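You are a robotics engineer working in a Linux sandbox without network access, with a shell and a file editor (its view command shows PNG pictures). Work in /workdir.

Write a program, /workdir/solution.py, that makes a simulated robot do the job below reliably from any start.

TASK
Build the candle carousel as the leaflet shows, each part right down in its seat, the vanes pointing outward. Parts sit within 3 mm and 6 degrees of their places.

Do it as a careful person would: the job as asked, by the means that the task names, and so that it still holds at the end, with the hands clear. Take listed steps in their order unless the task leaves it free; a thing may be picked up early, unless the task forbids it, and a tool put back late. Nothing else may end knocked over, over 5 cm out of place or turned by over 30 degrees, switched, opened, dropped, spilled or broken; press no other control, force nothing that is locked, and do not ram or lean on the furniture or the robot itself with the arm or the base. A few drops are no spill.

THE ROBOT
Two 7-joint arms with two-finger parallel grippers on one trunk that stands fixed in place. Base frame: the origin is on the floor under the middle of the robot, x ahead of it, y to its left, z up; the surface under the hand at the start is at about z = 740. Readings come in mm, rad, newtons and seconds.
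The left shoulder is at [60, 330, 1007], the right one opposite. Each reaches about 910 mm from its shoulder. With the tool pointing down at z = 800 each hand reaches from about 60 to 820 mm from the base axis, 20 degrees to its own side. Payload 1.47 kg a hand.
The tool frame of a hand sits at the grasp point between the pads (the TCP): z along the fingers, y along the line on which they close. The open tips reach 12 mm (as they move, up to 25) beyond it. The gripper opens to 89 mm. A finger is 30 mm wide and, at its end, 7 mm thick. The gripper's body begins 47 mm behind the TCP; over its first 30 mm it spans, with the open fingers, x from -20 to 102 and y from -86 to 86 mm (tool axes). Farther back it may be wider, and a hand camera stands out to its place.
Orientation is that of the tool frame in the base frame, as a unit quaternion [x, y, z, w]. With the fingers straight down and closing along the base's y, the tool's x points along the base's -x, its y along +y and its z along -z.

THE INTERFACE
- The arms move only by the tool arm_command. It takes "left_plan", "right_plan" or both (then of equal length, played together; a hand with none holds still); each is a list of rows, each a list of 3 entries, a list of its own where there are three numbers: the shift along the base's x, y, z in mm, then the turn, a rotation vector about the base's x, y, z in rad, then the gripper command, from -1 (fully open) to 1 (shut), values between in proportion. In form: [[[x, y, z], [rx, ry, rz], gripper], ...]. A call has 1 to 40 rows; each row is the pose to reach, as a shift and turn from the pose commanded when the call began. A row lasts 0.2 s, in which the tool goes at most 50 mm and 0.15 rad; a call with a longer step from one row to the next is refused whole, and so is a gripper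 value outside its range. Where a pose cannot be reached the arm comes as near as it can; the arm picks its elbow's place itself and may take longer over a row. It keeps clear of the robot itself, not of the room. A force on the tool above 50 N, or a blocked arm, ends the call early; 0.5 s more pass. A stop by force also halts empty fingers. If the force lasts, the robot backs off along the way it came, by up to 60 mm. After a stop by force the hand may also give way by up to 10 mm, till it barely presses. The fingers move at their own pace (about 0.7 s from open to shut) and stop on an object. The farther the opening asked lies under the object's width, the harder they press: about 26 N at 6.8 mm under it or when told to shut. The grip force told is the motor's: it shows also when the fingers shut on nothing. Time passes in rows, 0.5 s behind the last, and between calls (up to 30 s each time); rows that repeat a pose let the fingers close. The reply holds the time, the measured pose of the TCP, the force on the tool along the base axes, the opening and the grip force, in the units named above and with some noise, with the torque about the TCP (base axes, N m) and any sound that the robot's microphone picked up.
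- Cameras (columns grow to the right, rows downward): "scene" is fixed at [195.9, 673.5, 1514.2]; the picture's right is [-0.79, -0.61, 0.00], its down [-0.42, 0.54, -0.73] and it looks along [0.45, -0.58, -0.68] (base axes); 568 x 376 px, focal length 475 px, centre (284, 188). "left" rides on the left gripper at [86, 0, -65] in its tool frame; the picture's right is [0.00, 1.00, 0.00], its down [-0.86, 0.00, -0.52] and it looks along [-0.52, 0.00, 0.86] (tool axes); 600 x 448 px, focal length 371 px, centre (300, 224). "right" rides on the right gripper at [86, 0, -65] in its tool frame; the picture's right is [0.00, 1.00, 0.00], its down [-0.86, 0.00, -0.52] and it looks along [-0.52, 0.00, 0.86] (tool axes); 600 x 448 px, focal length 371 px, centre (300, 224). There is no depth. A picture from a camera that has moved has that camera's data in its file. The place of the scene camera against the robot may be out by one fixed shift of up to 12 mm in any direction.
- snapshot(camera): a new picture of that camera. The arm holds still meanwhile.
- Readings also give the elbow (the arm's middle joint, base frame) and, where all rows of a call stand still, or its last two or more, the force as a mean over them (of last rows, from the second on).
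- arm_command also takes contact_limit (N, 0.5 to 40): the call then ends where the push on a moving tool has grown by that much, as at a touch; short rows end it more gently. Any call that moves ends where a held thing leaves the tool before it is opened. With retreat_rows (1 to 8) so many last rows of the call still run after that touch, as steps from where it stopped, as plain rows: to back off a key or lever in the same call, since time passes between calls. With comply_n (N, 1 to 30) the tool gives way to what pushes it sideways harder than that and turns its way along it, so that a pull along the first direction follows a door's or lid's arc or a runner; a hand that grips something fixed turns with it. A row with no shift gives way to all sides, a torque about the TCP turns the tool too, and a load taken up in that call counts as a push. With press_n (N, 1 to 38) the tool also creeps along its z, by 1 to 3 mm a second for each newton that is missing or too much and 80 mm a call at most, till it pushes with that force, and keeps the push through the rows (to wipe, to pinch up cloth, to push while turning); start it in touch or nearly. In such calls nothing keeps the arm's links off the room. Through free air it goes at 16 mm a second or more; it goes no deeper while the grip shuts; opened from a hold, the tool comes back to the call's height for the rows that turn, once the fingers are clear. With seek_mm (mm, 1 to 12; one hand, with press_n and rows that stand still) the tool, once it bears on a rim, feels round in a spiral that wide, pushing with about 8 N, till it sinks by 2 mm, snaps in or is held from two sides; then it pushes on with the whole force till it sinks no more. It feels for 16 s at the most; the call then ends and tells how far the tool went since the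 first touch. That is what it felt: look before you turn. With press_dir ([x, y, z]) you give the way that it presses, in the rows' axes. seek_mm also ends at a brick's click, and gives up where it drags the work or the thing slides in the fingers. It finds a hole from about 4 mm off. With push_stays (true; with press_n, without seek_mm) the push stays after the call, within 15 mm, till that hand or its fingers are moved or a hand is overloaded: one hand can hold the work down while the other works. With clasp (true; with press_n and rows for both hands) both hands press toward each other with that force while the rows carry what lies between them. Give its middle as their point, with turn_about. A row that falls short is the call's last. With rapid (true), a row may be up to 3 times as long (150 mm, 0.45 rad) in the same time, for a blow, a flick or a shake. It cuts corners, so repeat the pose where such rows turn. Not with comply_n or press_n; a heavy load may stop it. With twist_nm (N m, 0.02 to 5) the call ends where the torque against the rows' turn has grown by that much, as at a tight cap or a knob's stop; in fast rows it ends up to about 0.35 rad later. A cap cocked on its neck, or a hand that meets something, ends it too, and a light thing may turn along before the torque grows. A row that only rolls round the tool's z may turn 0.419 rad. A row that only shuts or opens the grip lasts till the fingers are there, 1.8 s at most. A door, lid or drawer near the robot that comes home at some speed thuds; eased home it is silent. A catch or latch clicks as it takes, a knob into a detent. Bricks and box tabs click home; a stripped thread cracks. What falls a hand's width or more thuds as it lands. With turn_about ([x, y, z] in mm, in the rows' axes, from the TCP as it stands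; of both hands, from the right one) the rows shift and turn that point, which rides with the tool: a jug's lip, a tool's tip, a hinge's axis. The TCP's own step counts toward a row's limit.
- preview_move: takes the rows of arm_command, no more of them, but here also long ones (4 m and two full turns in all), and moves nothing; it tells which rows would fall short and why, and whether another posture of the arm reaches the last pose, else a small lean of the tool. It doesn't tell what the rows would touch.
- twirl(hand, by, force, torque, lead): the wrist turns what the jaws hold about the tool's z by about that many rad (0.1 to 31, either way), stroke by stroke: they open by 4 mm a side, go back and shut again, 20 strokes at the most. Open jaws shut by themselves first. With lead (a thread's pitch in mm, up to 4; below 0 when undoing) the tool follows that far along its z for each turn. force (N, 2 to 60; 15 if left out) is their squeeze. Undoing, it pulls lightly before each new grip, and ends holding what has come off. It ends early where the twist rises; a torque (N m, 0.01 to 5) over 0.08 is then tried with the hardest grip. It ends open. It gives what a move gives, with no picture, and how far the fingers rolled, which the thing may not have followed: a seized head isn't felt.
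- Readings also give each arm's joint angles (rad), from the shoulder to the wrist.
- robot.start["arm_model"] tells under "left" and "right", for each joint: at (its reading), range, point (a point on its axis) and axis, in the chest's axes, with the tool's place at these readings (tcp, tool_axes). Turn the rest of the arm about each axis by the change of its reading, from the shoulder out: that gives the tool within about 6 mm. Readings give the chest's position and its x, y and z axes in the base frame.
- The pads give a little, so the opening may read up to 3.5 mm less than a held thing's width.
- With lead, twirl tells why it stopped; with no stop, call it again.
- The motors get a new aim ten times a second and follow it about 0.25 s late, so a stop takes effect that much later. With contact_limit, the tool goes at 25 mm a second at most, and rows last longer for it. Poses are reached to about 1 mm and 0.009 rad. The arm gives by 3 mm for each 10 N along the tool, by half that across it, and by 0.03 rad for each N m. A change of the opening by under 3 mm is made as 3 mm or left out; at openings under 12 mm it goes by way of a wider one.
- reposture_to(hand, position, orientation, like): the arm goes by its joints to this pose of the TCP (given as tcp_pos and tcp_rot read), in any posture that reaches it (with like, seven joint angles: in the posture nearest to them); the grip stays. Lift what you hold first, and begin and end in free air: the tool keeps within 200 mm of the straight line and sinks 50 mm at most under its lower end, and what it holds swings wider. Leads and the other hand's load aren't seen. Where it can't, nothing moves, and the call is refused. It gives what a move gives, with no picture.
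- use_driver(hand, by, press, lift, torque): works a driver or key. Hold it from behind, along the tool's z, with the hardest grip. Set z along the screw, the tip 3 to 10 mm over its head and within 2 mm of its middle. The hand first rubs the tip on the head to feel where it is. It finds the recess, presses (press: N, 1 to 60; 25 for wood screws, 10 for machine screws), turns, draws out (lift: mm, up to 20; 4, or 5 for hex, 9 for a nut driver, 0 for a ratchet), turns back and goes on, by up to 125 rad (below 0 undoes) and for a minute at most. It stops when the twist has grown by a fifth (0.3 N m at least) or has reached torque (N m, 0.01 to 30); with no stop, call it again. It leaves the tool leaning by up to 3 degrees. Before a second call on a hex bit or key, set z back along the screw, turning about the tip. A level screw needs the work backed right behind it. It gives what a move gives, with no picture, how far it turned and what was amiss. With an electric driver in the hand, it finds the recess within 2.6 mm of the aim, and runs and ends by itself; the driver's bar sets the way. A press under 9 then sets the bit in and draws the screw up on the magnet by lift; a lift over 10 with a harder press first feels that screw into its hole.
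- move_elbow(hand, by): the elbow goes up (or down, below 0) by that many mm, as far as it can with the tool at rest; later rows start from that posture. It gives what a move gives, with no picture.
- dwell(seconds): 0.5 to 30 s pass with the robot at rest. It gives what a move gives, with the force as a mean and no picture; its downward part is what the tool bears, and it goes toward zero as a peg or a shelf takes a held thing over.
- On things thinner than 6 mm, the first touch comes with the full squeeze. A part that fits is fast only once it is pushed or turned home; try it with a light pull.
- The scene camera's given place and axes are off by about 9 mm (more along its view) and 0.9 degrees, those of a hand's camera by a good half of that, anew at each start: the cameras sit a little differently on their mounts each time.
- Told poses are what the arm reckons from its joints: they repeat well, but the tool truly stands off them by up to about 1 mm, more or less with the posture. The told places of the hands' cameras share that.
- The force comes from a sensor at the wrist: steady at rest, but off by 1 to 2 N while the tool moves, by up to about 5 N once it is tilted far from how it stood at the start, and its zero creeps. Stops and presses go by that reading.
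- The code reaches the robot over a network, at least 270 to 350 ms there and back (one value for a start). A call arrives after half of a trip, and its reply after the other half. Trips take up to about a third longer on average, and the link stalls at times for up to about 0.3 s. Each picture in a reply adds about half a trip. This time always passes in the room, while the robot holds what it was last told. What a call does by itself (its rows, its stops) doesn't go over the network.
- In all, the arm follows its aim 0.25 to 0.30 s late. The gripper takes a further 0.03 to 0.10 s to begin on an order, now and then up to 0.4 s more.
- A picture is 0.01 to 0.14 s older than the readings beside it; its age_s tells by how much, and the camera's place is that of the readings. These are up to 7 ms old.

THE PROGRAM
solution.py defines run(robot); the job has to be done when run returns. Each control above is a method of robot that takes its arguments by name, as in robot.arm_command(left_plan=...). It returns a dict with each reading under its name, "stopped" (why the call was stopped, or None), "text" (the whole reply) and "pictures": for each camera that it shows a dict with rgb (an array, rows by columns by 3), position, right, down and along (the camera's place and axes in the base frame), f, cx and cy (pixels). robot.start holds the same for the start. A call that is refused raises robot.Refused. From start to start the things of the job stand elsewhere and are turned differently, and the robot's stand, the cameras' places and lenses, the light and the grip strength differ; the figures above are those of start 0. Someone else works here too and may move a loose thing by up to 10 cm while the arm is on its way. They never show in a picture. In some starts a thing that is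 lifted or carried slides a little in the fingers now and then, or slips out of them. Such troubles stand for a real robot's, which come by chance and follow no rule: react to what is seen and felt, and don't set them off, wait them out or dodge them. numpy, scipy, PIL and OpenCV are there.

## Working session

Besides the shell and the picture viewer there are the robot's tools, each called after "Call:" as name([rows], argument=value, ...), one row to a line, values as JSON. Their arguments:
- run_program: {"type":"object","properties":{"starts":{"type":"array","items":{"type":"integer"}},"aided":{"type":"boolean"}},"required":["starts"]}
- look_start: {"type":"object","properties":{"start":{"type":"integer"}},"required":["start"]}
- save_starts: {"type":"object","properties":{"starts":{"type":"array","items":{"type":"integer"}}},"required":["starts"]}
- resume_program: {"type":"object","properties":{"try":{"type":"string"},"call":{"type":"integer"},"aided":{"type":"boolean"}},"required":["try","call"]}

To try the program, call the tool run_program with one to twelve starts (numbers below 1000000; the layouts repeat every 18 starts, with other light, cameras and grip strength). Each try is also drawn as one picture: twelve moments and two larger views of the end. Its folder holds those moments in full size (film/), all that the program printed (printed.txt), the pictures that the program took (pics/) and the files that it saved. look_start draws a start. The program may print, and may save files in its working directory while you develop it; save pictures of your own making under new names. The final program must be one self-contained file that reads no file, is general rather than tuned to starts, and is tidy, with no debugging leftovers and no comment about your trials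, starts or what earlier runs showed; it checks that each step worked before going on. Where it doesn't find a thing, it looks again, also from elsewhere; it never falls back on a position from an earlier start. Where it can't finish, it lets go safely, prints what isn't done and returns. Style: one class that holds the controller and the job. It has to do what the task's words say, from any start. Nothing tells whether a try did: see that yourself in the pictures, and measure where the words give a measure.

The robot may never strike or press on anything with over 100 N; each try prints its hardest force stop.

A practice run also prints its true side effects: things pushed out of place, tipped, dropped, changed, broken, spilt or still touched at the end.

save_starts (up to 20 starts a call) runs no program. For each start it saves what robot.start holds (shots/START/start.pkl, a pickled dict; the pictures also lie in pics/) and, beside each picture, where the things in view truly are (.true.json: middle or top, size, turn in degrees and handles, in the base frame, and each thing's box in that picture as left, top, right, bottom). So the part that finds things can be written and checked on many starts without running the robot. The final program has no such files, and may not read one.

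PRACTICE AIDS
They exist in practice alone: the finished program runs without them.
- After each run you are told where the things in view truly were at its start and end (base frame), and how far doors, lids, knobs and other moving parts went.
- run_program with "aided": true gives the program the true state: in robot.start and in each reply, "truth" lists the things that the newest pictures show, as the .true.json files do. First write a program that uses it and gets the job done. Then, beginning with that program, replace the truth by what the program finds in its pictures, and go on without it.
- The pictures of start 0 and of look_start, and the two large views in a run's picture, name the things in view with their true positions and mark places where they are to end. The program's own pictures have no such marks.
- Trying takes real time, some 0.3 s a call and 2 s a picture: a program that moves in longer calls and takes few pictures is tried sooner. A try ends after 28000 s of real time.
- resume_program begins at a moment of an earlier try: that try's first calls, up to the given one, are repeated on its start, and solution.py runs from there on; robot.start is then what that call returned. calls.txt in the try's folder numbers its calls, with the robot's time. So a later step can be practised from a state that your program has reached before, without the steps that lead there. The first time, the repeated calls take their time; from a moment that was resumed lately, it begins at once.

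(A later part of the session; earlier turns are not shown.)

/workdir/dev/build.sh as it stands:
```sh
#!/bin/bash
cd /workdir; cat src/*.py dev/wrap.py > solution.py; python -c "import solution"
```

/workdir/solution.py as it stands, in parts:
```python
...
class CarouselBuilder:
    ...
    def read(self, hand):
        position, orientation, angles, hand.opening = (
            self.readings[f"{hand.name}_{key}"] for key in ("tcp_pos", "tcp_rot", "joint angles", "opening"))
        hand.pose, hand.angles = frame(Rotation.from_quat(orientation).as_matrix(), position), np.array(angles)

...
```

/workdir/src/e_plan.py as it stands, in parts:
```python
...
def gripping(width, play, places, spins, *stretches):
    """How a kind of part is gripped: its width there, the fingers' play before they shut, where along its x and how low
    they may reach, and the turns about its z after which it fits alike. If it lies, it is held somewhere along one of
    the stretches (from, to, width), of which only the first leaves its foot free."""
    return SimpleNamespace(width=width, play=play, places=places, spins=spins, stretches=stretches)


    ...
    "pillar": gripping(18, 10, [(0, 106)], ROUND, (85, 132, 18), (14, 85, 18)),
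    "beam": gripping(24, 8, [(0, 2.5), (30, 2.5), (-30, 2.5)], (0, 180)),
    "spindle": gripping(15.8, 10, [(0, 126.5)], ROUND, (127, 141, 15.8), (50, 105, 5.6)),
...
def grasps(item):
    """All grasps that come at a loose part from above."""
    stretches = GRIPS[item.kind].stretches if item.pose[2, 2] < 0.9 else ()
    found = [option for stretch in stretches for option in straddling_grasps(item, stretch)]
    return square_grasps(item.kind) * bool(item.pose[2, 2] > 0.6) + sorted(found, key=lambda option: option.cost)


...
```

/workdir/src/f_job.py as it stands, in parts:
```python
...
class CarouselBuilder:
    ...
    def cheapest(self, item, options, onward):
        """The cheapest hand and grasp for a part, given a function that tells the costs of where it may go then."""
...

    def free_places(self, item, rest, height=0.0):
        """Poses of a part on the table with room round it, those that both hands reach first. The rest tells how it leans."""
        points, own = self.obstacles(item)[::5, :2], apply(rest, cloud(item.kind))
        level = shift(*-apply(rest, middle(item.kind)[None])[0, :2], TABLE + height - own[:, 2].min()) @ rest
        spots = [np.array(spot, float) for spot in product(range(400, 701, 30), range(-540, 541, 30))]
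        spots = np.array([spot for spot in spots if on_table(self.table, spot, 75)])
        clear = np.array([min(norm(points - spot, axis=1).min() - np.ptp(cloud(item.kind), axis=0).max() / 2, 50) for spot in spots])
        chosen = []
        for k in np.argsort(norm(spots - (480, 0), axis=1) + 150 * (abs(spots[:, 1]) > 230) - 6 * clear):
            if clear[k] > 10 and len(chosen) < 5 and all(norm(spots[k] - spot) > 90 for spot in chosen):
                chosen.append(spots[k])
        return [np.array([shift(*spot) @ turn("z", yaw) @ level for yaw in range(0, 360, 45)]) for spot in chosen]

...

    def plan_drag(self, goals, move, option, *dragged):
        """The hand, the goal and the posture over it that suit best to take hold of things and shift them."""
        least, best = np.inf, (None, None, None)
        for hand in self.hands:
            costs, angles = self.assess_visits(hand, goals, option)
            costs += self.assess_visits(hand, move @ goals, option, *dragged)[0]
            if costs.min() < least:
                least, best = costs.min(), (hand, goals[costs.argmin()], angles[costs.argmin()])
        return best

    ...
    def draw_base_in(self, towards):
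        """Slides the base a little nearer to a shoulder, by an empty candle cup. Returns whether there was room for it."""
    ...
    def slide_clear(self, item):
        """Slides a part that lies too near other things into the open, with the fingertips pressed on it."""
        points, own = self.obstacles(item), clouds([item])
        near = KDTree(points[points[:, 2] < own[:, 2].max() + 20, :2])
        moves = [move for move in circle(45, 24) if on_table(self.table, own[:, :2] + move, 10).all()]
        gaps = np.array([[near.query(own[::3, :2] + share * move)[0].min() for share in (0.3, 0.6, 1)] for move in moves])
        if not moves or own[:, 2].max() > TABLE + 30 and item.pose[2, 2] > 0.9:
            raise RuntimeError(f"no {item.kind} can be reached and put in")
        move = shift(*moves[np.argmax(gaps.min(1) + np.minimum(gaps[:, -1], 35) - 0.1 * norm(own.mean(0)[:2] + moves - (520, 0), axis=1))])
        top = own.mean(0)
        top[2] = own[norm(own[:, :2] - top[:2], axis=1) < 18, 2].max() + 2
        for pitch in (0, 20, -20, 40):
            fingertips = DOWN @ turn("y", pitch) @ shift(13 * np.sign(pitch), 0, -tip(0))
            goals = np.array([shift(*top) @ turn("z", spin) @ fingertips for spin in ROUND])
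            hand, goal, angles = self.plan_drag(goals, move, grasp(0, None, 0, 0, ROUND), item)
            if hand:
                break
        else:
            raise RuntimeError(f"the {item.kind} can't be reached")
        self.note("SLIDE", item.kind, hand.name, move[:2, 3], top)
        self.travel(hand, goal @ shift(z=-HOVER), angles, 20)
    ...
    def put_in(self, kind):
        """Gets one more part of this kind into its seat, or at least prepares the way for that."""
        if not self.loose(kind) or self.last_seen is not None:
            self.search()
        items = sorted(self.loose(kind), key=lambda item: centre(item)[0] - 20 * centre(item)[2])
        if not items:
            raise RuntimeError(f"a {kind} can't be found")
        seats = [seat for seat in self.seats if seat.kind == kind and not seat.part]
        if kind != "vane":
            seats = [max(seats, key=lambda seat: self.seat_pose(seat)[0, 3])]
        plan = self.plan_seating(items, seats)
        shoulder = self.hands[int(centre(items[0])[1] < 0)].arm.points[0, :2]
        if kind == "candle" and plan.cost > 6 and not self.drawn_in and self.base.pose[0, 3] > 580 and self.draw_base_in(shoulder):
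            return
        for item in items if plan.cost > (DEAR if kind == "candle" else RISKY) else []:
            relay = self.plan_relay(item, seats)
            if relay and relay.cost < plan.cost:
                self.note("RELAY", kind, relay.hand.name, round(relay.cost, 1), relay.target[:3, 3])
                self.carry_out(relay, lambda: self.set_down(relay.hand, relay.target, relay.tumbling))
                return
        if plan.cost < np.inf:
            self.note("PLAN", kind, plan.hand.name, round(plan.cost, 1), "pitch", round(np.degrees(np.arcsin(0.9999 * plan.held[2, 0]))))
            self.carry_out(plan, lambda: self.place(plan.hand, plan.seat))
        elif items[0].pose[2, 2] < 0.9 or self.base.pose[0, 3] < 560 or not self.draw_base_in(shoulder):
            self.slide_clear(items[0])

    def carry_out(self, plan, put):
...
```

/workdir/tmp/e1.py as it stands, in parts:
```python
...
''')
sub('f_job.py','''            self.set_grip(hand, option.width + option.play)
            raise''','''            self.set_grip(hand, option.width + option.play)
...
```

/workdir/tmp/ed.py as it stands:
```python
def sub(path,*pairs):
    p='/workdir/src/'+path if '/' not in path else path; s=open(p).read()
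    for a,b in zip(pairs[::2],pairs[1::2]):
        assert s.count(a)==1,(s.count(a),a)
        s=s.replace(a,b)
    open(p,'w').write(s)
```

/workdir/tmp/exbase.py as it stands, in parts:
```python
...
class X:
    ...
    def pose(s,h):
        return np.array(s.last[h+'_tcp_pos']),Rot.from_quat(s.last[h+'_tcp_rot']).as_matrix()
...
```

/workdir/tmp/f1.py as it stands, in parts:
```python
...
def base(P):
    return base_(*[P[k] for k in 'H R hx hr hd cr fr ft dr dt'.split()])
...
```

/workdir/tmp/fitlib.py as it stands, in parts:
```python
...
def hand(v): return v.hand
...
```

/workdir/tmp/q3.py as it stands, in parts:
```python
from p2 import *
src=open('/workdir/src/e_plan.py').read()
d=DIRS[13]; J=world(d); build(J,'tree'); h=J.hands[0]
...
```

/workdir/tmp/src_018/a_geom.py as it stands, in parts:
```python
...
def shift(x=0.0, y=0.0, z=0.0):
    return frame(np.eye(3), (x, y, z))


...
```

```bash
cd /workdir/tmp; cat > e9.py <<'EOF'
from ed import sub
sub('f_job.py',
'''        move = shift(*moves[np.argmax(gaps.min(1) + np.minimum(gaps[:, -1], 35) - 0.1 * norm(own.mean(0)[:2] + moves - (520, 0), axis=1))])
        top = own.mean(0)
''','''        top = own.mean(0)
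        far = norm(top[:2] + moves - (450, 0), axis=1)
        move = shift(*moves[np.argmax(2 * np.minimum(gaps.min(1), 8) + np.minimum(gaps[:, -1], 35) - far ** 3 / 1e6)])
''',
'''        elif items[0].pose[2, 2] < 0.9 or self.base.pose[0, 3] < 560 or not self.draw_base_in(shoulder):
            self.slide_clear(items[0])
''','''        elif not (self.may_go_straight(items[0]) and self.base.pose[0, 3] > 560 and self.draw_base_in(shoulder)):
            self.slide_clear(items[0])
''',
'''    def free_places(self, item, rest, height=0.0):
''','''    def may_go_straight(self, item):
        """Whether a part can be taken in a grasp that would do for a seat within reach."""
        options = [option for option in grasps(item) if option.fit_for_seat]
        return self.cheapest(item, options, lambda hand, option: (np.zeros(1), hand.angles[None])).cost < np.inf

    def free_places(self, item, rest, height=0.0):
''',
'gripping(24, 8, [(0, 2.5), (30, 2.5), (-30, 2.5)], (0, 180))' if False else '''    def plan_drag(self''','''    def plan_drag(self''')
sub('e_plan.py','[(0, 2.5), (30, 2.5), (-30, 2.5)], (0, 180))','[(x, 2.5) for x in (0, 30, -30, 52, -52)], (0, 180))')
EOF
python e9.py; grep -n "src" p2.py lib.py | head; export OMP_NUM_THREADS=1; (timeout 560 python p10.py 6 9 > p1a.txt 2>&1 &) ; timeout 560 python p10.py 13 38 34 > p1b.txt 2>&1; sleep 20; cat p1a.txt p1b.txt
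```

```text
lib.py:4:for f in sorted(glob.glob('/workdir/src/*.py')): exec(compile(open(f).read(),f,'exec'))
6 [723. 234.] [609.  -7.] 114s SLIDEbeam[868. 415.] SLIDEbeam[836. 383.] SLIDEbeam[804. 351.] Rva:6 Rva:12
13 [723. 285.] [566.  57.] 125s SLIDEbeam[869. 332.] SLIDEbeam[837. 300.] SLIDEbeam[805. 269.] SLIDEbeam[794. 225.] SLIDEbeam[782. 182.] SLIDEbeam[782. 137.] Rva:21
38 [723. 234.] [609. -31.] 111s SLIDEbeam[851. 436.] DRAG Rva:10
34 [673. 185.] [585. -51.] 28s SLIDEbeam[789. 297.]
```

```bash
cd /workdir; sleep 30; cat tmp/p1a.txt; sed -i 's/^DROP = .*/DROP = {}/' dev/wrap.py; sh dev/build.sh; python -c "import ast;ast.parse(open('solution.py').read())"; grep -n "^DROP" solution.py; cp -r src tmp/src_019; df -h /workdir | tail -1; du -sh runs; cat tmp/dg.py
```

```text
6 [723. 234.] [609.  -7.] 114s SLIDEbeam[868. 415.] SLIDEbeam[836. 383.] SLIDEbeam[804. 351.] Rva:6 Rva:12
1560:DROP = {}
/dev/vda        252G  7.3G   74G   9% /
5.8G	runs
import sys,glob,re
for d in sorted(sum((glob.glob('/workdir/runs/'+a+'*') for a in sys.argv[1:]),[])):
    try: L=open(d+'/log.txt').read().split('\n')
    except OSError: continue
    out=[]; mins={}; tries=0
    for l in L:
        w=l.split()
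        if len(w)<4: 
            continue
        tag=w[3]; at=w[1]
        def low(k,v):
            if v<mins.get(k,(9,))[0]: mins[k]=(v,at,w[4] if k!='assembly' else '')
        if tag=='try':
            tries=tries+1 if w[5]!='(0' or w[6]!='0)' else 1
        if tag in('DOWN','AGAIN') and tries>1: out.append(f'{at}:{w[4]}x{tries}'); tries=0
        if tag in('AGAIN','TROUBLE','BASE','RELAY','DRAG','astray','DROP','TEST','SLIDE') or 'Traceback' in l: out.append(at+':'+' '.join(w[3:])[:75 if tag!='astray' else 50])
        if tag=='missing' and w[4]!='{}': out.append(' '.join(w[3:]))
        if tag=='SEARCH' and w[4]!='{}': out.append(at+':'+' '.join(w[3:6]))
        if tag=='PLAN' and (float(w[6])>9.5 or abs(int(w[8]))>36): out.append(f'{at}:PLAN {w[4]} {w[6]} p{w[8]}')
        if tag=='refit' and int(w[6])>15: low('refit',float(w[5]))
        if tag=='assembly': low('assembly',float(w[4]))
        if tag=='load': low('load',float(w[5]))
        if tag=='SEATED' and int(w[6])>40: low('seated',float(w[5]))
    print(d[14:],'|',*[f'{k} {v[0]} {v[1]} {v[2]};' for k,v in mins.items()]); print('    '+' | '.join(out)[:int(1500)])
```

Call:
run_program(starts=[102,103,104,106,108,109,110,111,112,115,116,118], aided=true)

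```text
start 102: the program ran to its end; ended at 904 s after 479 calls; force stops 0; side effects: none; picture: runs/019_start102/film.png
truly, at the start (base frame, mm): carousel base middle [508.0, 80.0, 760.0], turned -80.0 degrees; carousel turntable middle [417.0, 278.0, 756.0], turned 17.0 degrees; little fir tree middle [770.0, 347.0, 768.0], turned -10.0 degrees; little fir tree middle [721.0, 577.0, 768.0], turned 122.0 degrees; little fir tree middle [352.0, 370.0, 768.0], turned 45.0 degrees; carousel pillar middle [623.0, 335.0, 830.0], turned -90.0 degrees; carousel pillar middle [623.0, 275.0, 830.0], turned -90.0 degrees; cross beam middle [547.0, 334.0, 747.0], turned -90.0 degrees; brass spindle middle [624.0, 393.0, 826.0], turned -90.0 degrees; carousel candle middle [458.0, -325.0, 778.0], turned -90.0 degrees; carousel candle middle [508.0, -325.0, 778.0], turned -90.0 degrees; carousel candle middle [558.0, -325.0, 778.0], turned -90.0 degrees; carousel candle middle [608.0, -325.0, 778.0], turned -90.0 degrees; vane hub middle [381.0, 438.0, 748.0], turned 158.0 degrees; carousel vane middle [440.0, -95.0, 762.0], turned 0.0 degrees; carousel vane middle [440.0, -165.0, 762.0], turned 0.0 degrees
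truly, at the end (base frame, mm): carousel base middle [508.0, 80.0, 760.0], turned -80.0 degrees; carousel turntable middle [509.0, 79.0, 780.0], turned -2.0 degrees; little fir tree middle [483.0, 65.0, 793.0], turned -120.0 degrees; little fir tree middle [510.0, 109.0, 793.0], turned 14.0 degrees; little fir tree middle [534.0, 64.0, 793.0], turned 44.0 degrees; carousel pillar middle [520.0, 14.0, 822.0], turned -126.0 degrees; carousel pillar middle [497.0, 145.0, 822.0], turned -108.0 degrees; cross beam middle [509.0, 79.0, 889.0], turned -80.0 degrees; brass spindle middle [509.0, 79.0, 855.0], turned -156.0 degrees; carousel candle middle [578.0, 31.0, 798.0], turned -79.0 degrees; carousel candle middle [460.0, 10.0, 798.0], turned 83.0 degrees; carousel candle middle [439.0, 128.0, 798.0], turned -50.0 degrees; vane hub middle [509.0, 79.0, 922.0], turned 114.0 degrees; carousel vane middle [547.0, 132.0, 931.0], turned 54.0 degrees; carousel vane middle [574.0, 73.0, 931.0], turned -6.0 degrees; carousel vane middle [443.0, 85.0, 931.0], turned 174.0 degrees
The carousel is built.

start 103: the program ran to its end; ended at 1087 s after 493 calls; force stops 0; side effects: none; picture: runs/019_start103/film.png
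truly, at the start (base frame, mm): carousel base middle [660.0, -35.0, 760.0], turned -84.0 degrees; carousel turntable middle [503.0, 203.0, 756.0], turned -50.0 degrees; little fir tree middle [724.0, 136.0, 768.0], turned -63.0 degrees; little fir tree middle [615.0, 127.0, 768.0], turned -9.0 degrees; little fir tree middle [488.0, 470.0, 768.0], turned -134.0 degrees; carousel pillar middle [673.0, 235.0, 830.0], turned -90.0 degrees; carousel pillar middle [673.0, 175.0, 830.0], turned -90.0 degrees; cross beam middle [804.0, 328.0, 747.0], turned 115.0 degrees; brass spindle middle [674.0, 293.0, 826.0], turned -90.0 degrees; carousel candle middle [508.0, -425.0, 778.0], turned -90.0 degrees; carousel candle middle [558.0, -425.0, 778.0], turned -90.0 degrees; carousel candle middle [608.0, -425.0, 778.0], turned -90.0 degrees; carousel candle middle [658.0, -425.0, 778.0], turned -90.0 degrees; vane hub middle [574.0, 510.0, 748.0], turned 9.0 degrees; carousel vane middle [444.0, -145.0, 747.0], turned 27.0 degrees; carousel vane middle [490.0, -265.0, 762.0], turned 0.0 degrees
truly, at the end (base frame, mm): carousel base middle [629.0, -25.0, 760.0], turned -74.0 degrees; carousel turntable middle [630.0, -25.0, 780.0], turned 73.0 degrees; little fir tree middle [601.0, -17.0, 793.0], turned -155.0 degrees; little fir tree middle [652.0, -5.0, 793.0], turned -134.0 degrees; carousel pillar middle [647.0, -89.0, 822.0], turned -120.0 degrees; carousel pillar middle [611.0, 38.0, 822.0], turned -91.0 degrees; cross beam middle [630.0, -26.0, 889.0], turned 106.0 degrees; brass spindle middle [630.0, -26.0, 855.0], turned -89.0 degrees; carousel candle middle [703.0, -66.0, 798.0], turned -135.0 degrees; carousel candle middle [671.0, 49.0, 798.0], turned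 46.0 degrees; carousel candle middle [588.0, -99.0, 798.0], turned -59.0 degrees; carousel candle middle [555.0, 16.0, 798.0], turned -55.0 degrees; vane hub middle [630.0, -26.0, 922.0], turned -29.0 degrees; carousel vane middle [630.0, -91.0, 931.0], turned -89.0 degrees; carousel vane middle [687.0, -58.0, 931.0], turned -29.0 degrees; carousel vane middle [629.0, 40.0, 931.0], turned 91.0 degrees
The carousel is built.

start 104: the program ran to its end; ended at 983 s after 486 calls; force stops 0; side effects: none; picture: runs/019_start104/film.png
truly, at the start (base frame, mm): carousel base middle [460.0, 72.0, 760.0], turned -16.0 degrees; carousel turntable middle [387.0, 273.0, 756.0], turned -171.0 degrees; little fir tree middle [362.0, 396.0, 768.0], turned 160.0 degrees; little fir tree middle [696.0, 227.0, 768.0], turned -148.0 degrees; little fir tree middle [519.0, 560.0, 768.0], turned -87.0 degrees; carousel pillar middle [623.0, 335.0, 830.0], turned -90.0 degrees; carousel pillar middle [623.0, 275.0, 830.0], turned -90.0 degrees; cross beam middle [537.0, 334.0, 747.0], turned -86.0 degrees; brass spindle middle [624.0, 393.0, 826.0], turned -90.0 degrees; carousel candle middle [458.0, -325.0, 778.0], turned -90.0 degrees; carousel candle middle [508.0, -325.0, 778.0], turned -90.0 degrees; carousel candle middle [558.0, -325.0, 778.0], turned -90.0 degrees; carousel candle middle [608.0, -325.0, 778.0], turned -90.0 degrees; vane hub middle [732.0, 414.0, 748.0], turned 74.0 degrees; carousel vane middle [440.0, -95.0, 762.0], turned 0.0 degrees; carousel vane middle [440.0, -165.0, 762.0], turned 0.0 degrees
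truly, at the end (base frame, mm): carousel base middle [460.0, 72.0, 760.0], turned -16.0 degrees; carousel turntable middle [460.0, 72.0, 780.0], turned 159.0 degrees; little fir tree middle [489.0, 77.0, 793.0], turned 93.0 degrees; little fir tree middle [441.0, 95.0, 793.0], turned -140.0 degrees; carousel pillar middle [523.0, 54.0, 822.0], turned -121.0 degrees; carousel pillar middle [397.0, 91.0, 822.0], turned -119.0 degrees; cross beam middle [460.0, 72.0, 889.0], turned -16.0 degrees; brass spindle middle [460.0, 73.0, 855.0], turned -139.0 degrees; carousel candle middle [535.0, 113.0, 798.0], turned -56.0 degrees; carousel candle middle [501.0, -3.0, 798.0], turned -151.0 degrees; carousel candle middle [419.0, 147.0, 798.0], turned -31.0 degrees; carousel candle middle [385.0, 31.0, 798.0], turned -180.0 degrees; vane hub middle [459.0, 73.0, 922.0], turned 44.0 degrees; carousel vane middle [397.0, 91.0, 931.0], turned 164.0 degrees; carousel vane middle [522.0, 55.0, 931.0], turned -16.0 degrees; carousel vane middle [476.0, 10.0, 931.0], turned -76.0 degrees
Setback: the beam has been moved
The carousel is built.

start 106: the program ran to its end; ended at 1139 s after 527 calls; force stops 0; side effects: none; picture: runs/019_start106/film.png
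truly, at the start (base frame, mm): carousel base middle [658.0, 17.0, 760.0], turned -94.0 degrees; carousel turntable middle [541.0, 267.0, 756.0], turned 173.0 degrees; little fir tree middle [574.0, 167.0, 768.0], turned 109.0 degrees; little fir tree middle [672.0, 168.0, 768.0], turned -93.0 degrees; little fir tree middle [812.0, 286.0, 768.0], turned 130.0 degrees; carousel pillar middle [723.0, 285.0, 830.0], turned -90.0 degrees; carousel pillar middle [723.0, 225.0, 830.0], turned -90.0 degrees; cross beam middle [640.0, 295.0, 747.0], turned -91.0 degrees; brass spindle middle [724.0, 343.0, 826.0], turned -90.0 degrees; carousel candle middle [558.0, -375.0, 778.0], turned -90.0 degrees; carousel candle middle [608.0, -375.0, 778.0], turned -90.0 degrees; carousel candle middle [658.0, -375.0, 778.0], turned -90.0 degrees; carousel candle middle [708.0, -375.0, 778.0], turned -90.0 degrees; vane hub middle [491.0, 374.0, 748.0], turned 146.0 degrees; carousel vane middle [455.0, -51.0, 747.0], turned 108.0 degrees; carousel vane middle [542.0, -193.0, 747.0], turned 61.0 degrees
truly, at the end (base frame, mm): carousel base middle [625.0, 2.0, 760.0], turned -100.0 degrees; carousel turntable middle [625.0, 2.0, 780.0], turned 148.0 degrees; little fir tree middle [655.0, 1.0, 793.0], turned 106.0 degrees; little fir tree middle [609.0, -23.0, 793.0], turned -65.0 degrees; little fir tree middle [611.0, 29.0, 793.0], turned 128.0 degrees; carousel pillar middle [613.0, -63.0, 822.0], turned -127.0 degrees; carousel pillar middle [636.0, 67.0, 822.0], turned -101.0 degrees; cross beam middle [625.0, 3.0, 889.0], turned -100.0 degrees; brass spindle middle [625.0, 2.0, 855.0], turned -131.0 degrees; carousel candle middle [695.0, 51.0, 798.0], turned 5.0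 degrees; carousel candle middle [673.0, -68.0, 798.0], turned -130.0 degrees; carousel candle middle [576.0, 72.0, 798.0], turned 49.0 degrees; carousel candle middle [555.0, -47.0, 798.0], turned -56.0 degrees; vane hub middle [626.0, 2.0, 922.0], turned 126.0 degrees; carousel vane middle [587.0, 55.0, 931.0], turned 126.0 degrees; carousel vane middle [664.0, -51.0, 931.0], turned -54.0 degrees
Setback: the grip on the vane isn't right
The carousel is built.

start 108: the program ran to its end; ended at 983 s after 468 calls; force stops 0; side effects: none; picture: runs/019_start108/film.png
truly, at the start (base frame, mm): carousel base middle [667.0, -84.0, 760.0], turned 82.0 degrees; carousel turntable middle [580.0, 193.0, 756.0], turned -100.0 degrees; little fir tree middle [383.0, 59.0, 768.0], turned -62.0 degrees; little fir tree middle [743.0, 173.0, 768.0], turned 177.0 degrees; carousel pillar middle [673.0, 185.0, 830.0], turned -90.0 degrees; carousel pillar middle [673.0, 125.0, 830.0], turned -90.0 degrees; cross beam middle [675.0, 443.0, 747.0], turned -141.0 degrees; brass spindle middle [674.0, 243.0, 826.0], turned -90.0 degrees; carousel candle middle [508.0, -475.0, 778.0], turned -90.0 degrees; carousel candle middle [558.0, -475.0, 778.0], turned -90.0 degrees; carousel candle middle [608.0, -475.0, 778.0], turned -90.0 degrees; carousel candle middle [658.0, -475.0, 778.0], turned -90.0 degrees; vane hub middle [807.0, 260.0, 748.0], turned -130.0 degrees; carousel vane middle [431.0, -83.0, 747.0], turned -163.0 degrees; carousel vane middle [490.0, -315.0, 762.0], turned 0.0 degrees; carousel vane middle [490.0, -385.0, 762.0], turned 0.0 degrees
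truly, at the end (base frame, mm): carousel base middle [634.0, -99.0, 760.0], turned 77.0 degrees; carousel turntable middle [633.0, -98.0, 780.0], turned -71.0 degrees; little fir tree middle [662.0, -88.0, 793.0], turned -134.0 degrees; little fir tree middle [628.0, -128.0, 793.0], turned 43.0 degrees; little fir tree middle [611.0, -79.0, 793.0], turned 165.0 degrees; carousel pillar middle [619.0, -163.0, 822.0], turned -121.0 degrees; carousel pillar middle [648.0, -34.0, 822.0], turned -104.0 degrees; cross beam middle [634.0, -98.0, 889.0], turned 77.0 degrees; brass spindle middle [634.0, -98.0, 855.0], turned -118.0 degrees; carousel candle middle [706.0, -54.0, 798.0], turned -118.0 degrees; carousel candle middle [679.0, -171.0, 798.0], turned -88.0 degrees; carousel candle middle [588.0, -26.0, 798.0], turned 62.0 degrees; carousel candle middle [561.0, -144.0, 798.0], turned -58.0 degrees; vane hub middle [635.0, -98.0, 922.0], turned -160.0 degrees; carousel vane middle [685.0, -140.0, 931.0], turned -40.0 degrees; carousel vane middle [573.0, -120.0, 931.0], turned -160.0 degrees
Setback: a tree isn't right down in its seat
Setback: no tree can be reached and put in
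Setback: no tree can be reached and put in
Setback: no tree can be reached and put in
Setback: no tree can be reached and put in
Setback: no tree can be reached and put in
Setback: no tree can be reached and put in
Setback: no tree can be reached and put in
Setback: no tree can be reached and put in
Setback: no tree can be reached and put in
Not in their seats: tree

start 109: the program ran to its end; ended at 1076 s after 511 calls; force stops 0; side effects: none; picture: runs/019_start109/film.png
truly, at the start (base frame, mm): carousel base middle [598.0, -71.0, 760.0], turned -90.0 degrees; carousel turntable middle [447.0, 257.0, 756.0], turned 155.0 degrees; little fir tree middle [651.0, 313.0, 768.0], turned -98.0 degrees; little fir tree middle [401.0, 154.0, 768.0], turned -148.0 degrees; little fir tree middle [828.0, 202.0, 768.0], turned -164.0 degrees; carousel pillar middle [673.0, 185.0, 830.0], turned -90.0 degrees; carousel pillar middle [673.0, 125.0, 830.0], turned -90.0 degrees; cross beam middle [593.0, 155.0, 747.0], turned -80.0 degrees; brass spindle middle [674.0, 243.0, 826.0], turned -90.0 degrees; carousel candle middle [508.0, -475.0, 778.0], turned -90.0 degrees; carousel candle middle [558.0, -475.0, 778.0], turned -90.0 degrees; carousel candle middle [608.0, -475.0, 778.0], turned -90.0 degrees; carousel candle middle [658.0, -475.0, 778.0], turned -90.0 degrees; vane hub middle [394.0, -15.0, 748.0], turned 128.0 degrees; carousel vane middle [490.0, -245.0, 762.0], turned 0.0 degrees; carousel vane middle [490.0, -315.0, 762.0], turned 0.0 degrees
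truly, at the end (base frame, mm): carousel base middle [599.0, -71.0, 760.0], turned -90.0 degrees; carousel turntable middle [599.0, -71.0, 780.0], turned 119.0 degrees; little fir tree middle [624.0, -86.0, 793.0], turned -24.0 degrees; little fir tree middle [573.0, -85.0, 793.0], turned -53.0 degrees; little fir tree middle [599.0, -41.0, 793.0], turned 149.0 degrees; carousel pillar middle [599.0, -137.0, 822.0], turned -90.0 degrees; carousel pillar middle [598.0, -5.0, 822.0], turned -100.0 degrees; cross beam middle [599.0, -71.0, 889.0], turned -90.0 degrees; brass spindle middle [599.0, -70.0, 855.0], turned -120.0 degrees; carousel candle middle [659.0, -131.0, 798.0], turned -60.0 degrees; carousel candle middle [659.0, -10.0, 798.0], turned -45.0 degrees; carousel candle middle [539.0, -131.0, 798.0], turned 90.0 degrees; carousel candle middle [538.0, -11.0, 798.0], turned -44.0 degrees; vane hub middle [600.0, -70.0, 922.0], turned 106.0 degrees; carousel vane middle [663.0, -86.0, 930.0], turned -14.0 degrees; carousel vane middle [536.0, -54.0, 931.0], turned 166.0 degrees
Setback: the tree slipped out of the fingers
The carousel is built.

start 110: the program ran to its end; ended at 900 s after 469 calls; force stops 0; side effects: none; picture: runs/019_start110/film.png
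truly, at the start (base frame, mm): carousel base middle [479.0, 16.0, 760.0], turned -87.0 degrees; carousel turntable middle [384.0, 263.0, 756.0], turned 11.0 degrees; little fir tree middle [473.0, 257.0, 768.0], turned -79.0 degrees; little fir tree middle [487.0, 304.0, 768.0], turned -55.0 degrees; little fir tree middle [571.0, 507.0, 768.0], turned 107.0 degrees; carousel pillar middle [623.0, 285.0, 830.0], turned -90.0 degrees; carousel pillar middle [623.0, 225.0, 830.0], turned -90.0 degrees; cross beam middle [654.0, 82.0, 747.0], turned -105.0 degrees; brass spindle middle [624.0, 343.0, 826.0], turned -90.0 degrees; carousel candle middle [458.0, -375.0, 778.0], turned -90.0 degrees; carousel candle middle [508.0, -375.0, 778.0], turned -90.0 degrees; carousel candle middle [558.0, -375.0, 778.0], turned -90.0 degrees; carousel candle middle [608.0, -375.0, 778.0], turned -90.0 degrees; vane hub middle [698.0, 330.0, 748.0], turned 98.0 degrees; carousel vane middle [440.0, -145.0, 762.0], turned 0.0 degrees; carousel vane middle [440.0, -215.0, 762.0], turned 0.0 degrees
truly, at the end (base frame, mm): carousel base middle [479.0, 16.0, 760.0], turned -87.0 degrees; carousel turntable middle [479.0, 17.0, 780.0], turned -10.0 degrees; little fir tree middle [502.0, -3.0, 793.0], turned -65.0 degrees; little fir tree middle [484.0, 46.0, 793.0], turned -94.0 degrees; little fir tree middle [451.0, 7.0, 793.0], turned 20.0 degrees; carousel pillar middle [483.0, -50.0, 822.0], turned -132.0 degrees; carousel pillar middle [475.0, 82.0, 822.0], turned -116.0 degrees; cross beam middle [479.0, 17.0, 889.0], turned -87.0 degrees; brass spindle middle [479.0, 17.0, 855.0], turned -130.0 degrees; carousel candle middle [542.0, -40.0, 798.0], turned -72.0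 degrees; carousel candle middle [423.0, -47.0, 798.0], turned 79.0 degrees; carousel candle middle [415.0, 73.0, 798.0], turned -26.0 degrees; vane hub middle [479.0, 17.0, 922.0], turned 63.0 degrees; carousel vane middle [414.0, 14.0, 931.0], turned -177.0 degrees; carousel vane middle [545.0, 20.0, 930.0], turned 3.0 degrees; carousel vane middle [515.0, -38.0, 931.0], turned -57.0 degrees
The carousel is built.

start 111: the program ran to its end; ended at 1098 s after 506 calls; force stops 0; side effects: none; picture: runs/019_start111/film.png
truly, at the start (base frame, mm): carousel base middle [614.0, -33.0, 760.0], turned -82.0 degrees; carousel turntable middle [559.0, 201.0, 756.0], turned 144.0 degrees; little fir tree middle [442.0, 316.0, 768.0], turned 1.0 degrees; little fir tree middle [766.0, 126.0, 768.0], turned 125.0 degrees; little fir tree middle [868.0, 346.0, 768.0], turned 6.0 degrees; carousel pillar middle [723.0, 235.0, 830.0], turned -90.0 degrees; carousel pillar middle [723.0, 175.0, 830.0], turned -90.0 degrees; cross beam middle [577.0, 314.0, 747.0], turned -172.0 degrees; brass spindle middle [724.0, 293.0, 826.0], turned -90.0 degrees; carousel candle middle [558.0, -425.0, 778.0], turned -90.0 degrees; carousel candle middle [608.0, -425.0, 778.0], turned -90.0 degrees; carousel candle middle [658.0, -425.0, 778.0], turned -90.0 degrees; carousel candle middle [708.0, -425.0, 778.0], turned -90.0 degrees; vane hub middle [811.0, 248.0, 748.0], turned -166.0 degrees; carousel vane middle [442.0, -182.0, 747.0], turned -93.0 degrees; carousel vane middle [562.0, -199.0, 747.0], turned -3.0 degrees
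truly, at the end (base frame, mm): carousel base middle [614.0, -33.0, 760.0], turned -82.0 degrees; carousel turntable middle [614.0, -34.0, 780.0], turned 129.0 degrees; little fir tree middle [642.0, -44.0, 793.0], turned 26.0 degrees; little fir tree middle [609.0, -4.0, 793.0], turned -1.0 degrees; little fir tree middle [591.0, -52.0, 793.0], turned -120.0 degrees; carousel pillar middle [623.0, -99.0, 822.0], turned -115.0 degrees; carousel pillar middle [605.0, 32.0, 822.0], turned -99.0 degrees; cross beam middle [615.0, -33.0, 889.0], turned -82.0 degrees; brass spindle middle [614.0, -34.0, 855.0], turned -129.0 degrees; carousel candle middle [682.0, -84.0, 798.0], turned -111.0 degrees; carousel candle middle [665.0, 35.0, 798.0], turned -53.0 degrees; carousel candle middle [563.0, -101.0, 798.0], turned 82.0 degrees; carousel candle middle [546.0, 18.0, 798.0], turned -51.0 degrees; vane hub middle [615.0, -34.0, 922.0], turned 159.0 degrees; carousel vane middle [605.0, 30.0, 931.0], turned 99.0 degrees; carousel vane middle [624.0, -99.0, 931.0], turned -81.0 degrees
The carousel is built.

start 112: the program ran to its end; ended at 1320 s after 559 calls; force stops 1, the hardest at 50 N; side effects: none; picture: runs/019_start112/film.png
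truly, at the start (base frame, mm): carousel base middle [566.0, 64.0, 760.0], turned -88.0 degrees; carousel turntable middle [459.0, 294.0, 756.0], turned -114.0 degrees; little fir tree middle [540.0, 509.0, 768.0], turned -61.0 degrees; little fir tree middle [719.0, 223.0, 768.0], turned -38.0 degrees; little fir tree middle [461.0, 554.0, 768.0], turned -87.0 degrees; carousel pillar middle [623.0, 335.0, 830.0], turned -90.0 degrees; carousel pillar middle [623.0, 275.0, 830.0], turned -90.0 degrees; cross beam middle [563.0, 348.0, 747.0], turned -100.0 degrees; brass spindle middle [624.0, 393.0, 826.0], turned -90.0 degrees; carousel candle middle [458.0, -325.0, 778.0], turned -90.0 degrees; carousel candle middle [508.0, -325.0, 778.0], turned -90.0 degrees; carousel candle middle [558.0, -325.0, 778.0], turned -90.0 degrees; carousel candle middle [608.0, -325.0, 778.0], turned -90.0 degrees; vane hub middle [348.0, 358.0, 748.0], turned -8.0 degrees; carousel vane middle [335.0, -126.0, 747.0], turned -81.0 degrees; carousel vane middle [440.0, -165.0, 762.0], turned 0.0 degrees
truly, at the end (base frame, mm): carousel base middle [566.0, 64.0, 760.0], turned -88.0 degrees; carousel turntable middle [566.0, 63.0, 780.0], turned -133.0 degrees; little fir tree middle [538.0, 55.0, 793.0], turned 44.0 degrees; little fir tree middle [573.0, 92.0, 793.0], turned -51.0 degrees; carousel pillar middle [564.0, 130.0, 822.0], turned -119.0 degrees; carousel pillar middle [568.0, -2.0, 822.0], turned -122.0 degrees; cross beam middle [566.0, 63.0, 889.0], turned -88.0 degrees; brass spindle middle [566.0, 63.0, 855.0], turned -119.0 degrees; carousel candle middle [628.0, 6.0, 798.0], turned -117.0 degrees; carousel candle middle [508.0, 2.0, 798.0], turned -55.0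 degrees; vane hub middle [566.0, 63.0, 922.0], turned -59.0 degrees; carousel vane middle [600.0, 7.0, 931.0], turned -59.0 degrees; carousel vane middle [501.0, 61.0, 931.0], turned -179.0 degrees; carousel vane middle [632.0, 65.0, 931.0], turned 1.0 degrees; carousel vane middle [535.0, 6.0, 930.0], turned -119.0 degrees; carousel vane middle [598.0, 120.0, 931.0], turned 61.0 degrees
Setback: the tree slipped out of the fingers
The carousel is built.

start 115: the program ran to its end; ended at 939 s after 464 calls; force stops 0; side effects: none; picture: runs/019_start115/film.png
truly, at the start (base frame, mm): carousel base middle [632.0, 35.0, 760.0], turned -158.0 degrees; carousel turntable middle [816.0, 420.0, 756.0], turned -19.0 degrees; little fir tree middle [546.0, 508.0, 768.0], turned -57.0 degrees; little fir tree middle [725.0, 228.0, 768.0], turned -106.0 degrees; little fir tree middle [579.0, 356.0, 768.0], turned -18.0 degrees; carousel pillar middle [673.0, 285.0, 830.0], turned -90.0 degrees; carousel pillar middle [673.0, 225.0, 830.0], turned -90.0 degrees; cross beam middle [549.0, 271.0, 747.0], turned -13.0 degrees; brass spindle middle [674.0, 343.0, 826.0], turned -90.0 degrees; carousel candle middle [508.0, -375.0, 778.0], turned -90.0 degrees; carousel candle middle [558.0, -375.0, 778.0], turned -90.0 degrees; carousel candle middle [608.0, -375.0, 778.0], turned -90.0 degrees; carousel candle middle [658.0, -375.0, 778.0], turned -90.0 degrees; vane hub middle [394.0, 194.0, 748.0], turned 98.0 degrees; carousel vane middle [490.0, -145.0, 762.0], turned 0.0 degrees; carousel vane middle [490.0, -215.0, 762.0], turned 0.0 degrees
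truly, at the end (base frame, mm): carousel base middle [632.0, 35.0, 760.0], turned -158.0 degrees; carousel turntable middle [632.0, 34.0, 780.0], turned -53.0 degrees; little fir tree middle [656.0, 53.0, 793.0], turned -77.0 degrees; little fir tree middle [604.0, 46.0, 793.0], turned -9.0 degrees; little fir tree middle [636.0, 5.0, 793.0], turned -11.0 degrees; carousel pillar middle [694.0, 59.0, 822.0], turned -111.0 degrees; carousel pillar middle [571.0, 10.0, 822.0], turned -108.0 degrees; cross beam middle [632.0, 34.0, 889.0], turned 22.0 degrees; brass spindle middle [632.0, 34.0, 855.0], turned -116.0 degrees; carousel candle middle [710.0, 1.0, 798.0], turned 157.0 degrees; carousel candle middle [599.0, -43.0, 798.0], turned -83.0 degrees; carousel candle middle [554.0, 68.0, 798.0], turned 7.0 degrees; vane hub middle [632.0, 34.0, 922.0], turned 93.0 degrees; carousel vane middle [629.0, 99.0, 931.0], turned 93.0 degrees; carousel vane middle [687.0, 69.0, 931.0], turned 33.0 degrees; carousel vane middle [577.0, -2.0, 931.0], turned -147.0 degrees
The carousel is built.

start 116: the program ran to its end; ended at 979 s after 475 calls; force stops 0; side effects: none; picture: runs/019_start116/film.png
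truly, at the start (base frame, mm): carousel base middle [552.0, 100.0, 760.0], turned 93.0 degrees; carousel turntable middle [479.0, 361.0, 756.0], turned -6.0 degrees; little fir tree middle [739.0, 234.0, 768.0], turned 68.0 degrees; little fir tree middle [742.0, 344.0, 768.0], turned 118.0 degrees; carousel pillar middle [673.0, 335.0, 830.0], turned -90.0 degrees; carousel pillar middle [673.0, 275.0, 830.0], turned -90.0 degrees; cross beam middle [557.0, 363.0, 747.0], turned -88.0 degrees; brass spindle middle [674.0, 393.0, 826.0], turned -90.0 degrees; carousel candle middle [508.0, -325.0, 778.0], turned -90.0 degrees; carousel candle middle [558.0, -325.0, 778.0], turned -90.0 degrees; carousel candle middle [608.0, -325.0, 778.0], turned -90.0 degrees; carousel candle middle [658.0, -325.0, 778.0], turned -90.0 degrees; vane hub middle [461.0, 262.0, 748.0], turned -99.0 degrees; carousel vane middle [490.0, -95.0, 762.0], turned 0.0 degrees; carousel vane middle [490.0, -165.0, 762.0], turned 0.0 degrees; carousel vane middle [490.0, -235.0, 762.0], turned 0.0 degrees
truly, at the end (base frame, mm): carousel base middle [552.0, 100.0, 760.0], turned 93.0 degrees; carousel turntable middle [552.0, 100.0, 780.0], turned -41.0 degrees; little fir tree middle [572.0, 123.0, 793.0], turned -15.0 degrees; little fir tree middle [523.0, 106.0, 793.0], turned 32.0 degrees; carousel pillar middle [548.0, 166.0, 822.0], turned -102.0 degrees; carousel pillar middle [556.0, 34.0, 822.0], turned -119.0 degrees; cross beam middle [552.0, 100.0, 889.0], turned -87.0 degrees; brass spindle middle [552.0, 100.0, 855.0], turned -115.0 degrees; carousel candle middle [615.0, 44.0, 798.0], turned -117.0 degrees; carousel candle middle [495.0, 36.0, 798.0], turned -57.0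 degrees; carousel candle middle [488.0, 156.0, 798.0], turned -40.0 degrees; vane hub middle [552.0, 100.0, 922.0], turned -116.0 degrees; carousel vane middle [580.0, 159.0, 931.0], turned 64.0 degrees; carousel vane middle [617.0, 105.0, 931.0], turned 4.0 degrees; carousel vane middle [487.0, 95.0, 931.0], turned -176.0 degrees; carousel vane middle [524.0, 41.0, 931.0], turned -116.0 degrees
The carousel is built.

start 118: the program ran to its end; ended at 1094 s after 489 calls; force stops 0; side effects: none; picture: runs/019_start118/film.png
truly, at the start (base frame, mm): carousel base middle [655.0, -35.0, 760.0], turned -87.0 degrees; carousel turntable middle [450.0, -38.0, 756.0], turned 90.0 degrees; little fir tree middle [433.0, 117.0, 768.0], turned -39.0 degrees; little fir tree middle [522.0, 232.0, 768.0], turned 22.0 degrees; little fir tree middle [853.0, 271.0, 768.0], turned -157.0 degrees; carousel pillar middle [723.0, 185.0, 830.0], turned -90.0 degrees; carousel pillar middle [723.0, 125.0, 830.0], turned -90.0 degrees; cross beam middle [626.0, 195.0, 747.0], turned -87.0 degrees; brass spindle middle [724.0, 243.0, 826.0], turned -90.0 degrees; carousel candle middle [558.0, -475.0, 778.0], turned -90.0 degrees; carousel candle middle [608.0, -475.0, 778.0], turned -90.0 degrees; carousel candle middle [658.0, -475.0, 778.0], turned -90.0 degrees; carousel candle middle [708.0, -475.0, 778.0], turned -90.0 degrees; vane hub middle [754.0, 429.0, 748.0], turned 175.0 degrees; carousel vane middle [559.0, -226.0, 747.0], turned 66.0 degrees; carousel vane middle [435.0, -335.0, 747.0], turned 79.0 degrees
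truly, at the end (base frame, mm): carousel base middle [625.0, -58.0, 760.0], turned -91.0 degrees; carousel turntable middle [625.0, -58.0, 780.0], turned 74.0 degrees; little fir tree middle [632.0, -87.0, 793.0], turned -25.0 degrees; little fir tree middle [596.0, -50.0, 793.0], turned -158.0 degrees; carousel pillar middle [624.0, -124.0, 822.0], turned -120.0 degrees; carousel pillar middle [626.0, 8.0, 822.0], turned -104.0 degrees; cross beam middle [625.0, -58.0, 889.0], turned -91.0 degrees; brass spindle middle [625.0, -58.0, 855.0], turned -105.0 degrees; carousel candle middle [684.0, -119.0, 798.0], turned -121.0 degrees; carousel candle middle [686.0, 1.0, 798.0], turned -45.0 degrees; carousel candle middle [565.0, 3.0, 798.0], turned -45.0 degrees; carousel candle middle [564.0, -118.0, 798.0], turned -60.0 degrees; vane hub middle [625.0, -58.0, 922.0], turned 135.0 degrees; carousel vane middle [672.0, -104.0, 931.0], turned -45.0 degrees; carousel vane middle [608.0, -121.0, 931.0], turned -105.0 degrees; carousel vane middle [643.0, 5.0, 931.0], turned 75.0 degrees
The carousel is built.
```

```bash
cd /workdir; python tmp/dg.py 019; grep -n -B14 -A6 "isn't right down" runs/019_start108/log.txt | cut -c1-200; grep -n -B6 -A25 "slipped" runs/019_start112/log.txt | cut -c1-220
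```

```text
019_start102 | refit 0.6 p51 pillar; load 0.51 p46 tree; assembly 0.72 p181 ; seated 0.63 p66 pillar;
    p39:treex3 | p80:AGAIN spindle
019_start103 | refit 0.52 p51 pillar; load 0.11 p38 tree; assembly 0.63 p91 ; seated 0.6 p181 pillar;
    p84:DRAG right 0 [-44. 0.] | p91:candlex3 | p94:RELAY candle right 2.20 [430. 0. 740.] | p169:PLAN vane 9.70 p-8
019_start104 | refit 0.0 p68 beam; load 0.61 p62 pillar; assembly 0.73 p150 ; seated 0.59 p186 spindle;
    p68:TROUBLE the beam has been moved | p126:hubx2 | p169:RELAY vane right 6.50 [701.4 34.09 751.44]
019_start106 | refit 0.66 p59 pillar; load 0.67 p54 pillar; assembly 0.61 p165 ; seated 0.65 p193 spindle;
    p84:DRAG left 0 [-42.5 -11.39] | p86:RELAY candle right 4.20 [490. 150. 740.] | p169:RELAY vane right 9.50 [475.92 224.16 751.48] | p172:TROUBLE the grip on the vane isn't right | p175:RELAY vane left 7.30 [523.57 148.26 757.34] | p181:PLAN vane 9.70 p0
019_start108 | refit 0.71 p50 pillar; load 0.7 p69 beam; assembly 0.59 p176 ; seated 0.45 p176 pillar;
    p46:treex3 | p83:DRAG left 0 [-42.5 -11.39] | p165:PLAN vane 11.50 p-8 | p176:TROUBLE a tree isn't right down in its seat | p176:TROUBLE no tree can be reached and put in | p176:TROUBLE no tree can be reached and put in | p176:TROUBLE no tree can be reached and put in | p176:TROUBLE no tree can be reached and put in | p176:TROUBLE no tree can be reached and put in | p176:TROUBLE no tree can be reached and put in | p176:TROUBLE no tree can be reached and put in | p176:TROUBLE no tree can be reached and put in | p176:TROUBLE no tree can be reached and put in
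019_start109 | refit 0.63 p60 pillar; load 0.73 p36 tree; assembly 0.71 p189 ; seated 0.66 p189 spindle;
    p29:astray left [-112.52 143.15 5.63 -1.08 0.84 -65.46 | p29:TROUBLE the tree slipped out of the fingers | p48:RELAY tree left 13.50 [538.09 -11.2 765.91] | p173:RELAY vane right 5.20 [396.38 28.25 752.05]
019_start110 | refit 0.63 p51 pillar; load 0.75 p55 pillar; assembly 0.65 p160 ; seated 0.68 p181 pillar;
    p164:RELAY vane right 7.10 [710.05 -66.86 752.07]
019_start111 | refit 0.64 p43 tree; load 0.75 p81 spindle; assembly 0.6 p182 ; seated 0.43 p182 pillar;
    missing {'pillar rack': 1} | p156:RELAY vane right 7.00 [456.69 117.78 751.49] | p167:RELAY vane right 5.10 [491.46 196.28 752.08]
019_start112 | refit 0.59 p57 tree; load 0.55 p181 vane; assembly 0.62 p196 ; seated 0.62 p196 vane;
    p37:astray left [-42.98 116.66 92.63 -0.64 0.08 3.08]  | p37:TROUBLE the tree slipped out of the fingers | p48:SLIDE tree left [-38.97 -22.5 ] [527.56 312.39 766.03] | p49:astray left [ 1.47 1. -22.7 -0.24 -0.27 -0.21] 0.2 | p52:SLIDE tree left [-38.97 -22.5 ] [527.05 313.64 766.03] | p53:astray left [ 1.87 0.9 -22.5 0.34 -0.39 0.1 ] 0.22 | p56:SLIDE tree left [-38.97 -22.5 ] [528.33 314.79 766.03] | p57:astray left [ 5.07 1.7 -10.1 0.27 -0.24 -0.26] sto | p60:PLAN tree 9.10 p82 | p110:RELAY candle right 1.80 [400. 180. 740.] | p177:PLAN vane 11.80 p35 | p185:RELAY vane right 4.70 [391.39 255.55 751.51] | p193:vanex3
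019_start115 | refit 0.62 p59 pillar; load 0.7 p78 spindle; assembly 0.58 p168 ; seated 0.54 p176 pillar;
    
019_start116 | refit 0.85 p75 spindle; load 0.62 p70 beam; assembly 0.61 p163 ; seated 0.57 p180 pillar;
    p92:RELAY candle right 1.60 [430. 0. 740.]
019_start118 | refit 0.62 p52 pillar; load 0.8 p54 pillar; assembly 0.61 p177 ; seated 0.57 p181 pillar;
    p92:DRAG left 0 [-38.11 -22. ] | p94:PLAN candle 9.60 p-8 | p166:RELAY vane right 7.60 [471.6 162.61 751.46]
319-948/1440 p176 c467 SEATED vane 0.77 362 [ 0.03 -0.04  1.25  0.6  -2.84  0.1 ]
320-948/1440 p176 c467 SEATED vane 0.73 295 [ 0.06 -0.07  1.07 -1.31  2.74  0.05]
321-948/1441 p176 c467 SEATED hub 0.65 36 [ 0.08  0.04  0.57 -1.25 -0.4  -0.02]
322-948/1441 p176 c467 SEATED candle 0.86 20 [-0.02 -0.   -0.34 -0.03 -0.1  -0.  ]
323-948/1441 p176 c467 SEATED candle 0.69 18 [ 0.    0.   -0.12 -0.01 -0.11 -0.  ]
324-948/1441 p176 c467 SEATED candle 0.61 69 [ 0.07  0.01  0.69 -0.09  0.2   0.01]
325-948/1441 p176 c467 SEATED candle 0.75 49 [ 0.05  0.05  1.58 -0.08  0.28 -0.  ]
326-948/1441 p176 c467 SEATED spindle 0.64 71 [-0.11 -0.04  1.27 -0.01 -0.44 -0.  ]
327-948/1441 p176 c467 SEATED beam 0.53 138 [ 0.33 -0.31  1.9   0.16 -1.06 -0.16]
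328-948/1441 p176 c467 SEATED pillar 0.63 70 [ 0.09  0.06  3.15 -0.16  0.7   0.01]
329-948/1441 p176 c467 SEATED pillar 0.45 77 [ 0.01  0.01  4.23 -0.18  0.06 -0.01]
330-948/1441 p176 c467 SEATED tree 0.74 87 [-0.08  0.04  1.06  0.03 -0.03 -0.  ]
331-948/1441 p176 c467 SEATED tree 0.70 74 [ 0.23  0.03  3.17 -0.17  0.87 -0.01]
332-948/1441 p176 c467 SEATED tree 0.72 79 [ 0.2   0.05  5.05 -0.12  0.58 -0.  ]
333:948/1441 p176 c467 TROUBLE a tree isn't right down in its seat
334-948/1583 p176 c467 TROUBLE no tree can be reached and put in
335-948/1714 p176 c467 TROUBLE no tree can be reached and put in
336-948/1847 p176 c467 TROUBLE no tree can be reached and put in
337-948/1985 p176 c467 TROUBLE no tree can be reached and put in
338-948/2130 p176 c467 TROUBLE no tree can be reached and put in
339-948/2256 p176 c467 TROUBLE no tree can be reached and put in
40-181/243 p34 c85 PLAN tree left 3.90 pitch 16
41-192/250 p35 c87 refit tree 0.89 75 [ 0.16 -0.3   0.   -0.    0.    0.04] [-0.01 -0.01 -0.  ]
42-196/253 p36 c89 refit tree 0.93 87 [-0.03 -0.35 -0.    0.    0.   -0.67] [-0.03  0.   -0.06]
43-198/256 p37 c91 refit tree 0.98 102 [-0.01 -0.11 -0.    0.    0.   -0.1 ] [-0.02  0.09 -0.11]
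44-200/257 p37 c92 gripped tree 22.90 [ 0.16 -0.23 -0.17  0.33 -0.1  -0.06]
45-206/264 p37 c94 astray left [-42.98 116.66  92.63  -0.64   0.08   3.08] stopped in row 10 (left hand): the held thing left the tool; the commanded pose is now the measured one
46:206/264 p37 c94 TROUBLE the tree slipped out of the fingers
47-211/268 p38 c96    TRUTH tree (526.00 311.00 750.00) off [-193.37   87.46  -17.75] tilt 102
48-215/271 p39 c98    TRUTH tree (526.00 311.00 750.00) off [-193.37   87.46  -17.75] tilt 102
49-219/274 p40 c100    TRUTH tree (526.00 311.00 750.00) off [-193.37   87.46  -17.75] tilt 102
50-219/275 p40 c100 SEARCH {} tree [543.38 331.38 755.5  106.98  50.98 -88.82]
51-219/277 p40 c100 PLAN tree left 1.20 pitch 0
52-224/280 p41 c102 refit tree 0.93 68 [ 0.29 -1.   -0.    0.   -0.    0.13] [ 0.03  0.08 -0.02]
53-228/283 p42 c104 refit tree 0.97 96 [0.1  0.28 0.   0.   0.   0.24] [0.04 0.12 0.01]
54-231/286 p43 c106 refit tree 0.88 125 [-0.1  -0.07 -0.    0.    0.    1.36] [-0.05  0.13 -0.11]
55-233/287 p43 c107 gripped tree 22.90 [ 0.34  0.21 -0.06 -0.25 -0.05 -1.52]
56-238/293 p44 c110 load tree 0.99 88 [-0.21  0.03  0.    0.1  -0.58  0.  ] 0.98 88 [-0.39  0.04 -0.07  0.09 -1.1   0.  ]
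57-238/293 p44 c110 assembly 0.94 662 [ 0.34 -0.35 -0.6   0.    0.   -0.08]
58-241/297 p45 c112 load tree 0.87 90 [-0.19 -0.02  0.    0.03 -0.39  0.  ] 0.98 80 [-0.24 -0.03 -0.27  0.04 -1.06 -0.  ]
59-241/297 p45 c112 assembly 0.87 1230 [ 0.07  0.4  -0.59 -0.   -0.   -0.06]
60-246/301 p45 c114 try tree (0 0) [ 0.17 -0.83 -0.11] [ 0.07  0.07 -5.81]
61-248/303 p45 c115 DOWN tree [0.36 0.13 0.09]
62-248/304 p46 c116    TRUTH tree (589.00 45.00 794.00) off [0.68 1.67 1.64] tilt 3
63-248/304 p46 c116 assembly 0.76 540 [-0.23 -0.29 -0.56 -0.   -0.    0.09]
64-250/307 p47 c118    TRUTH tree (573.00 93.00 793.00) off [2.89 0.17 0.6 ] tilt 0
65-250/307 p47 c118    TRUTH tree (588.00 43.00 793.00) off [-1.43 -1.6   0.61] tilt 0
66-253/309 p48 c120    TRUTH tree (573.00 93.00 793.00) off [2.89 0.17 0.6 ] tilt 0
67-253/309 p48 c120    TRUTH tree (588.00 43.00 793.00) off [-1.43 -1.6   0.61] tilt 0
68-253/310 p48 c120 assembly 0.93 1393 [ 0.12  0.23 -0.6   0.    0.   -0.03]
69-253/310 p48 c120 SEATED tree 0.96 179 [ 0.11  0.03  0.3   0.23 -0.09  0.01]
70-253/441 p48 c120 SLIDE tree left [-38.97 -22.5 ] [527.56 312.39 766.03]
71-293/462 p49 c123 refit tree 0.63 83 [ 0.57 -0.12 -0.    0.71 -0.51 -0.56] [-0.01 -0.02 -0.02]
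```

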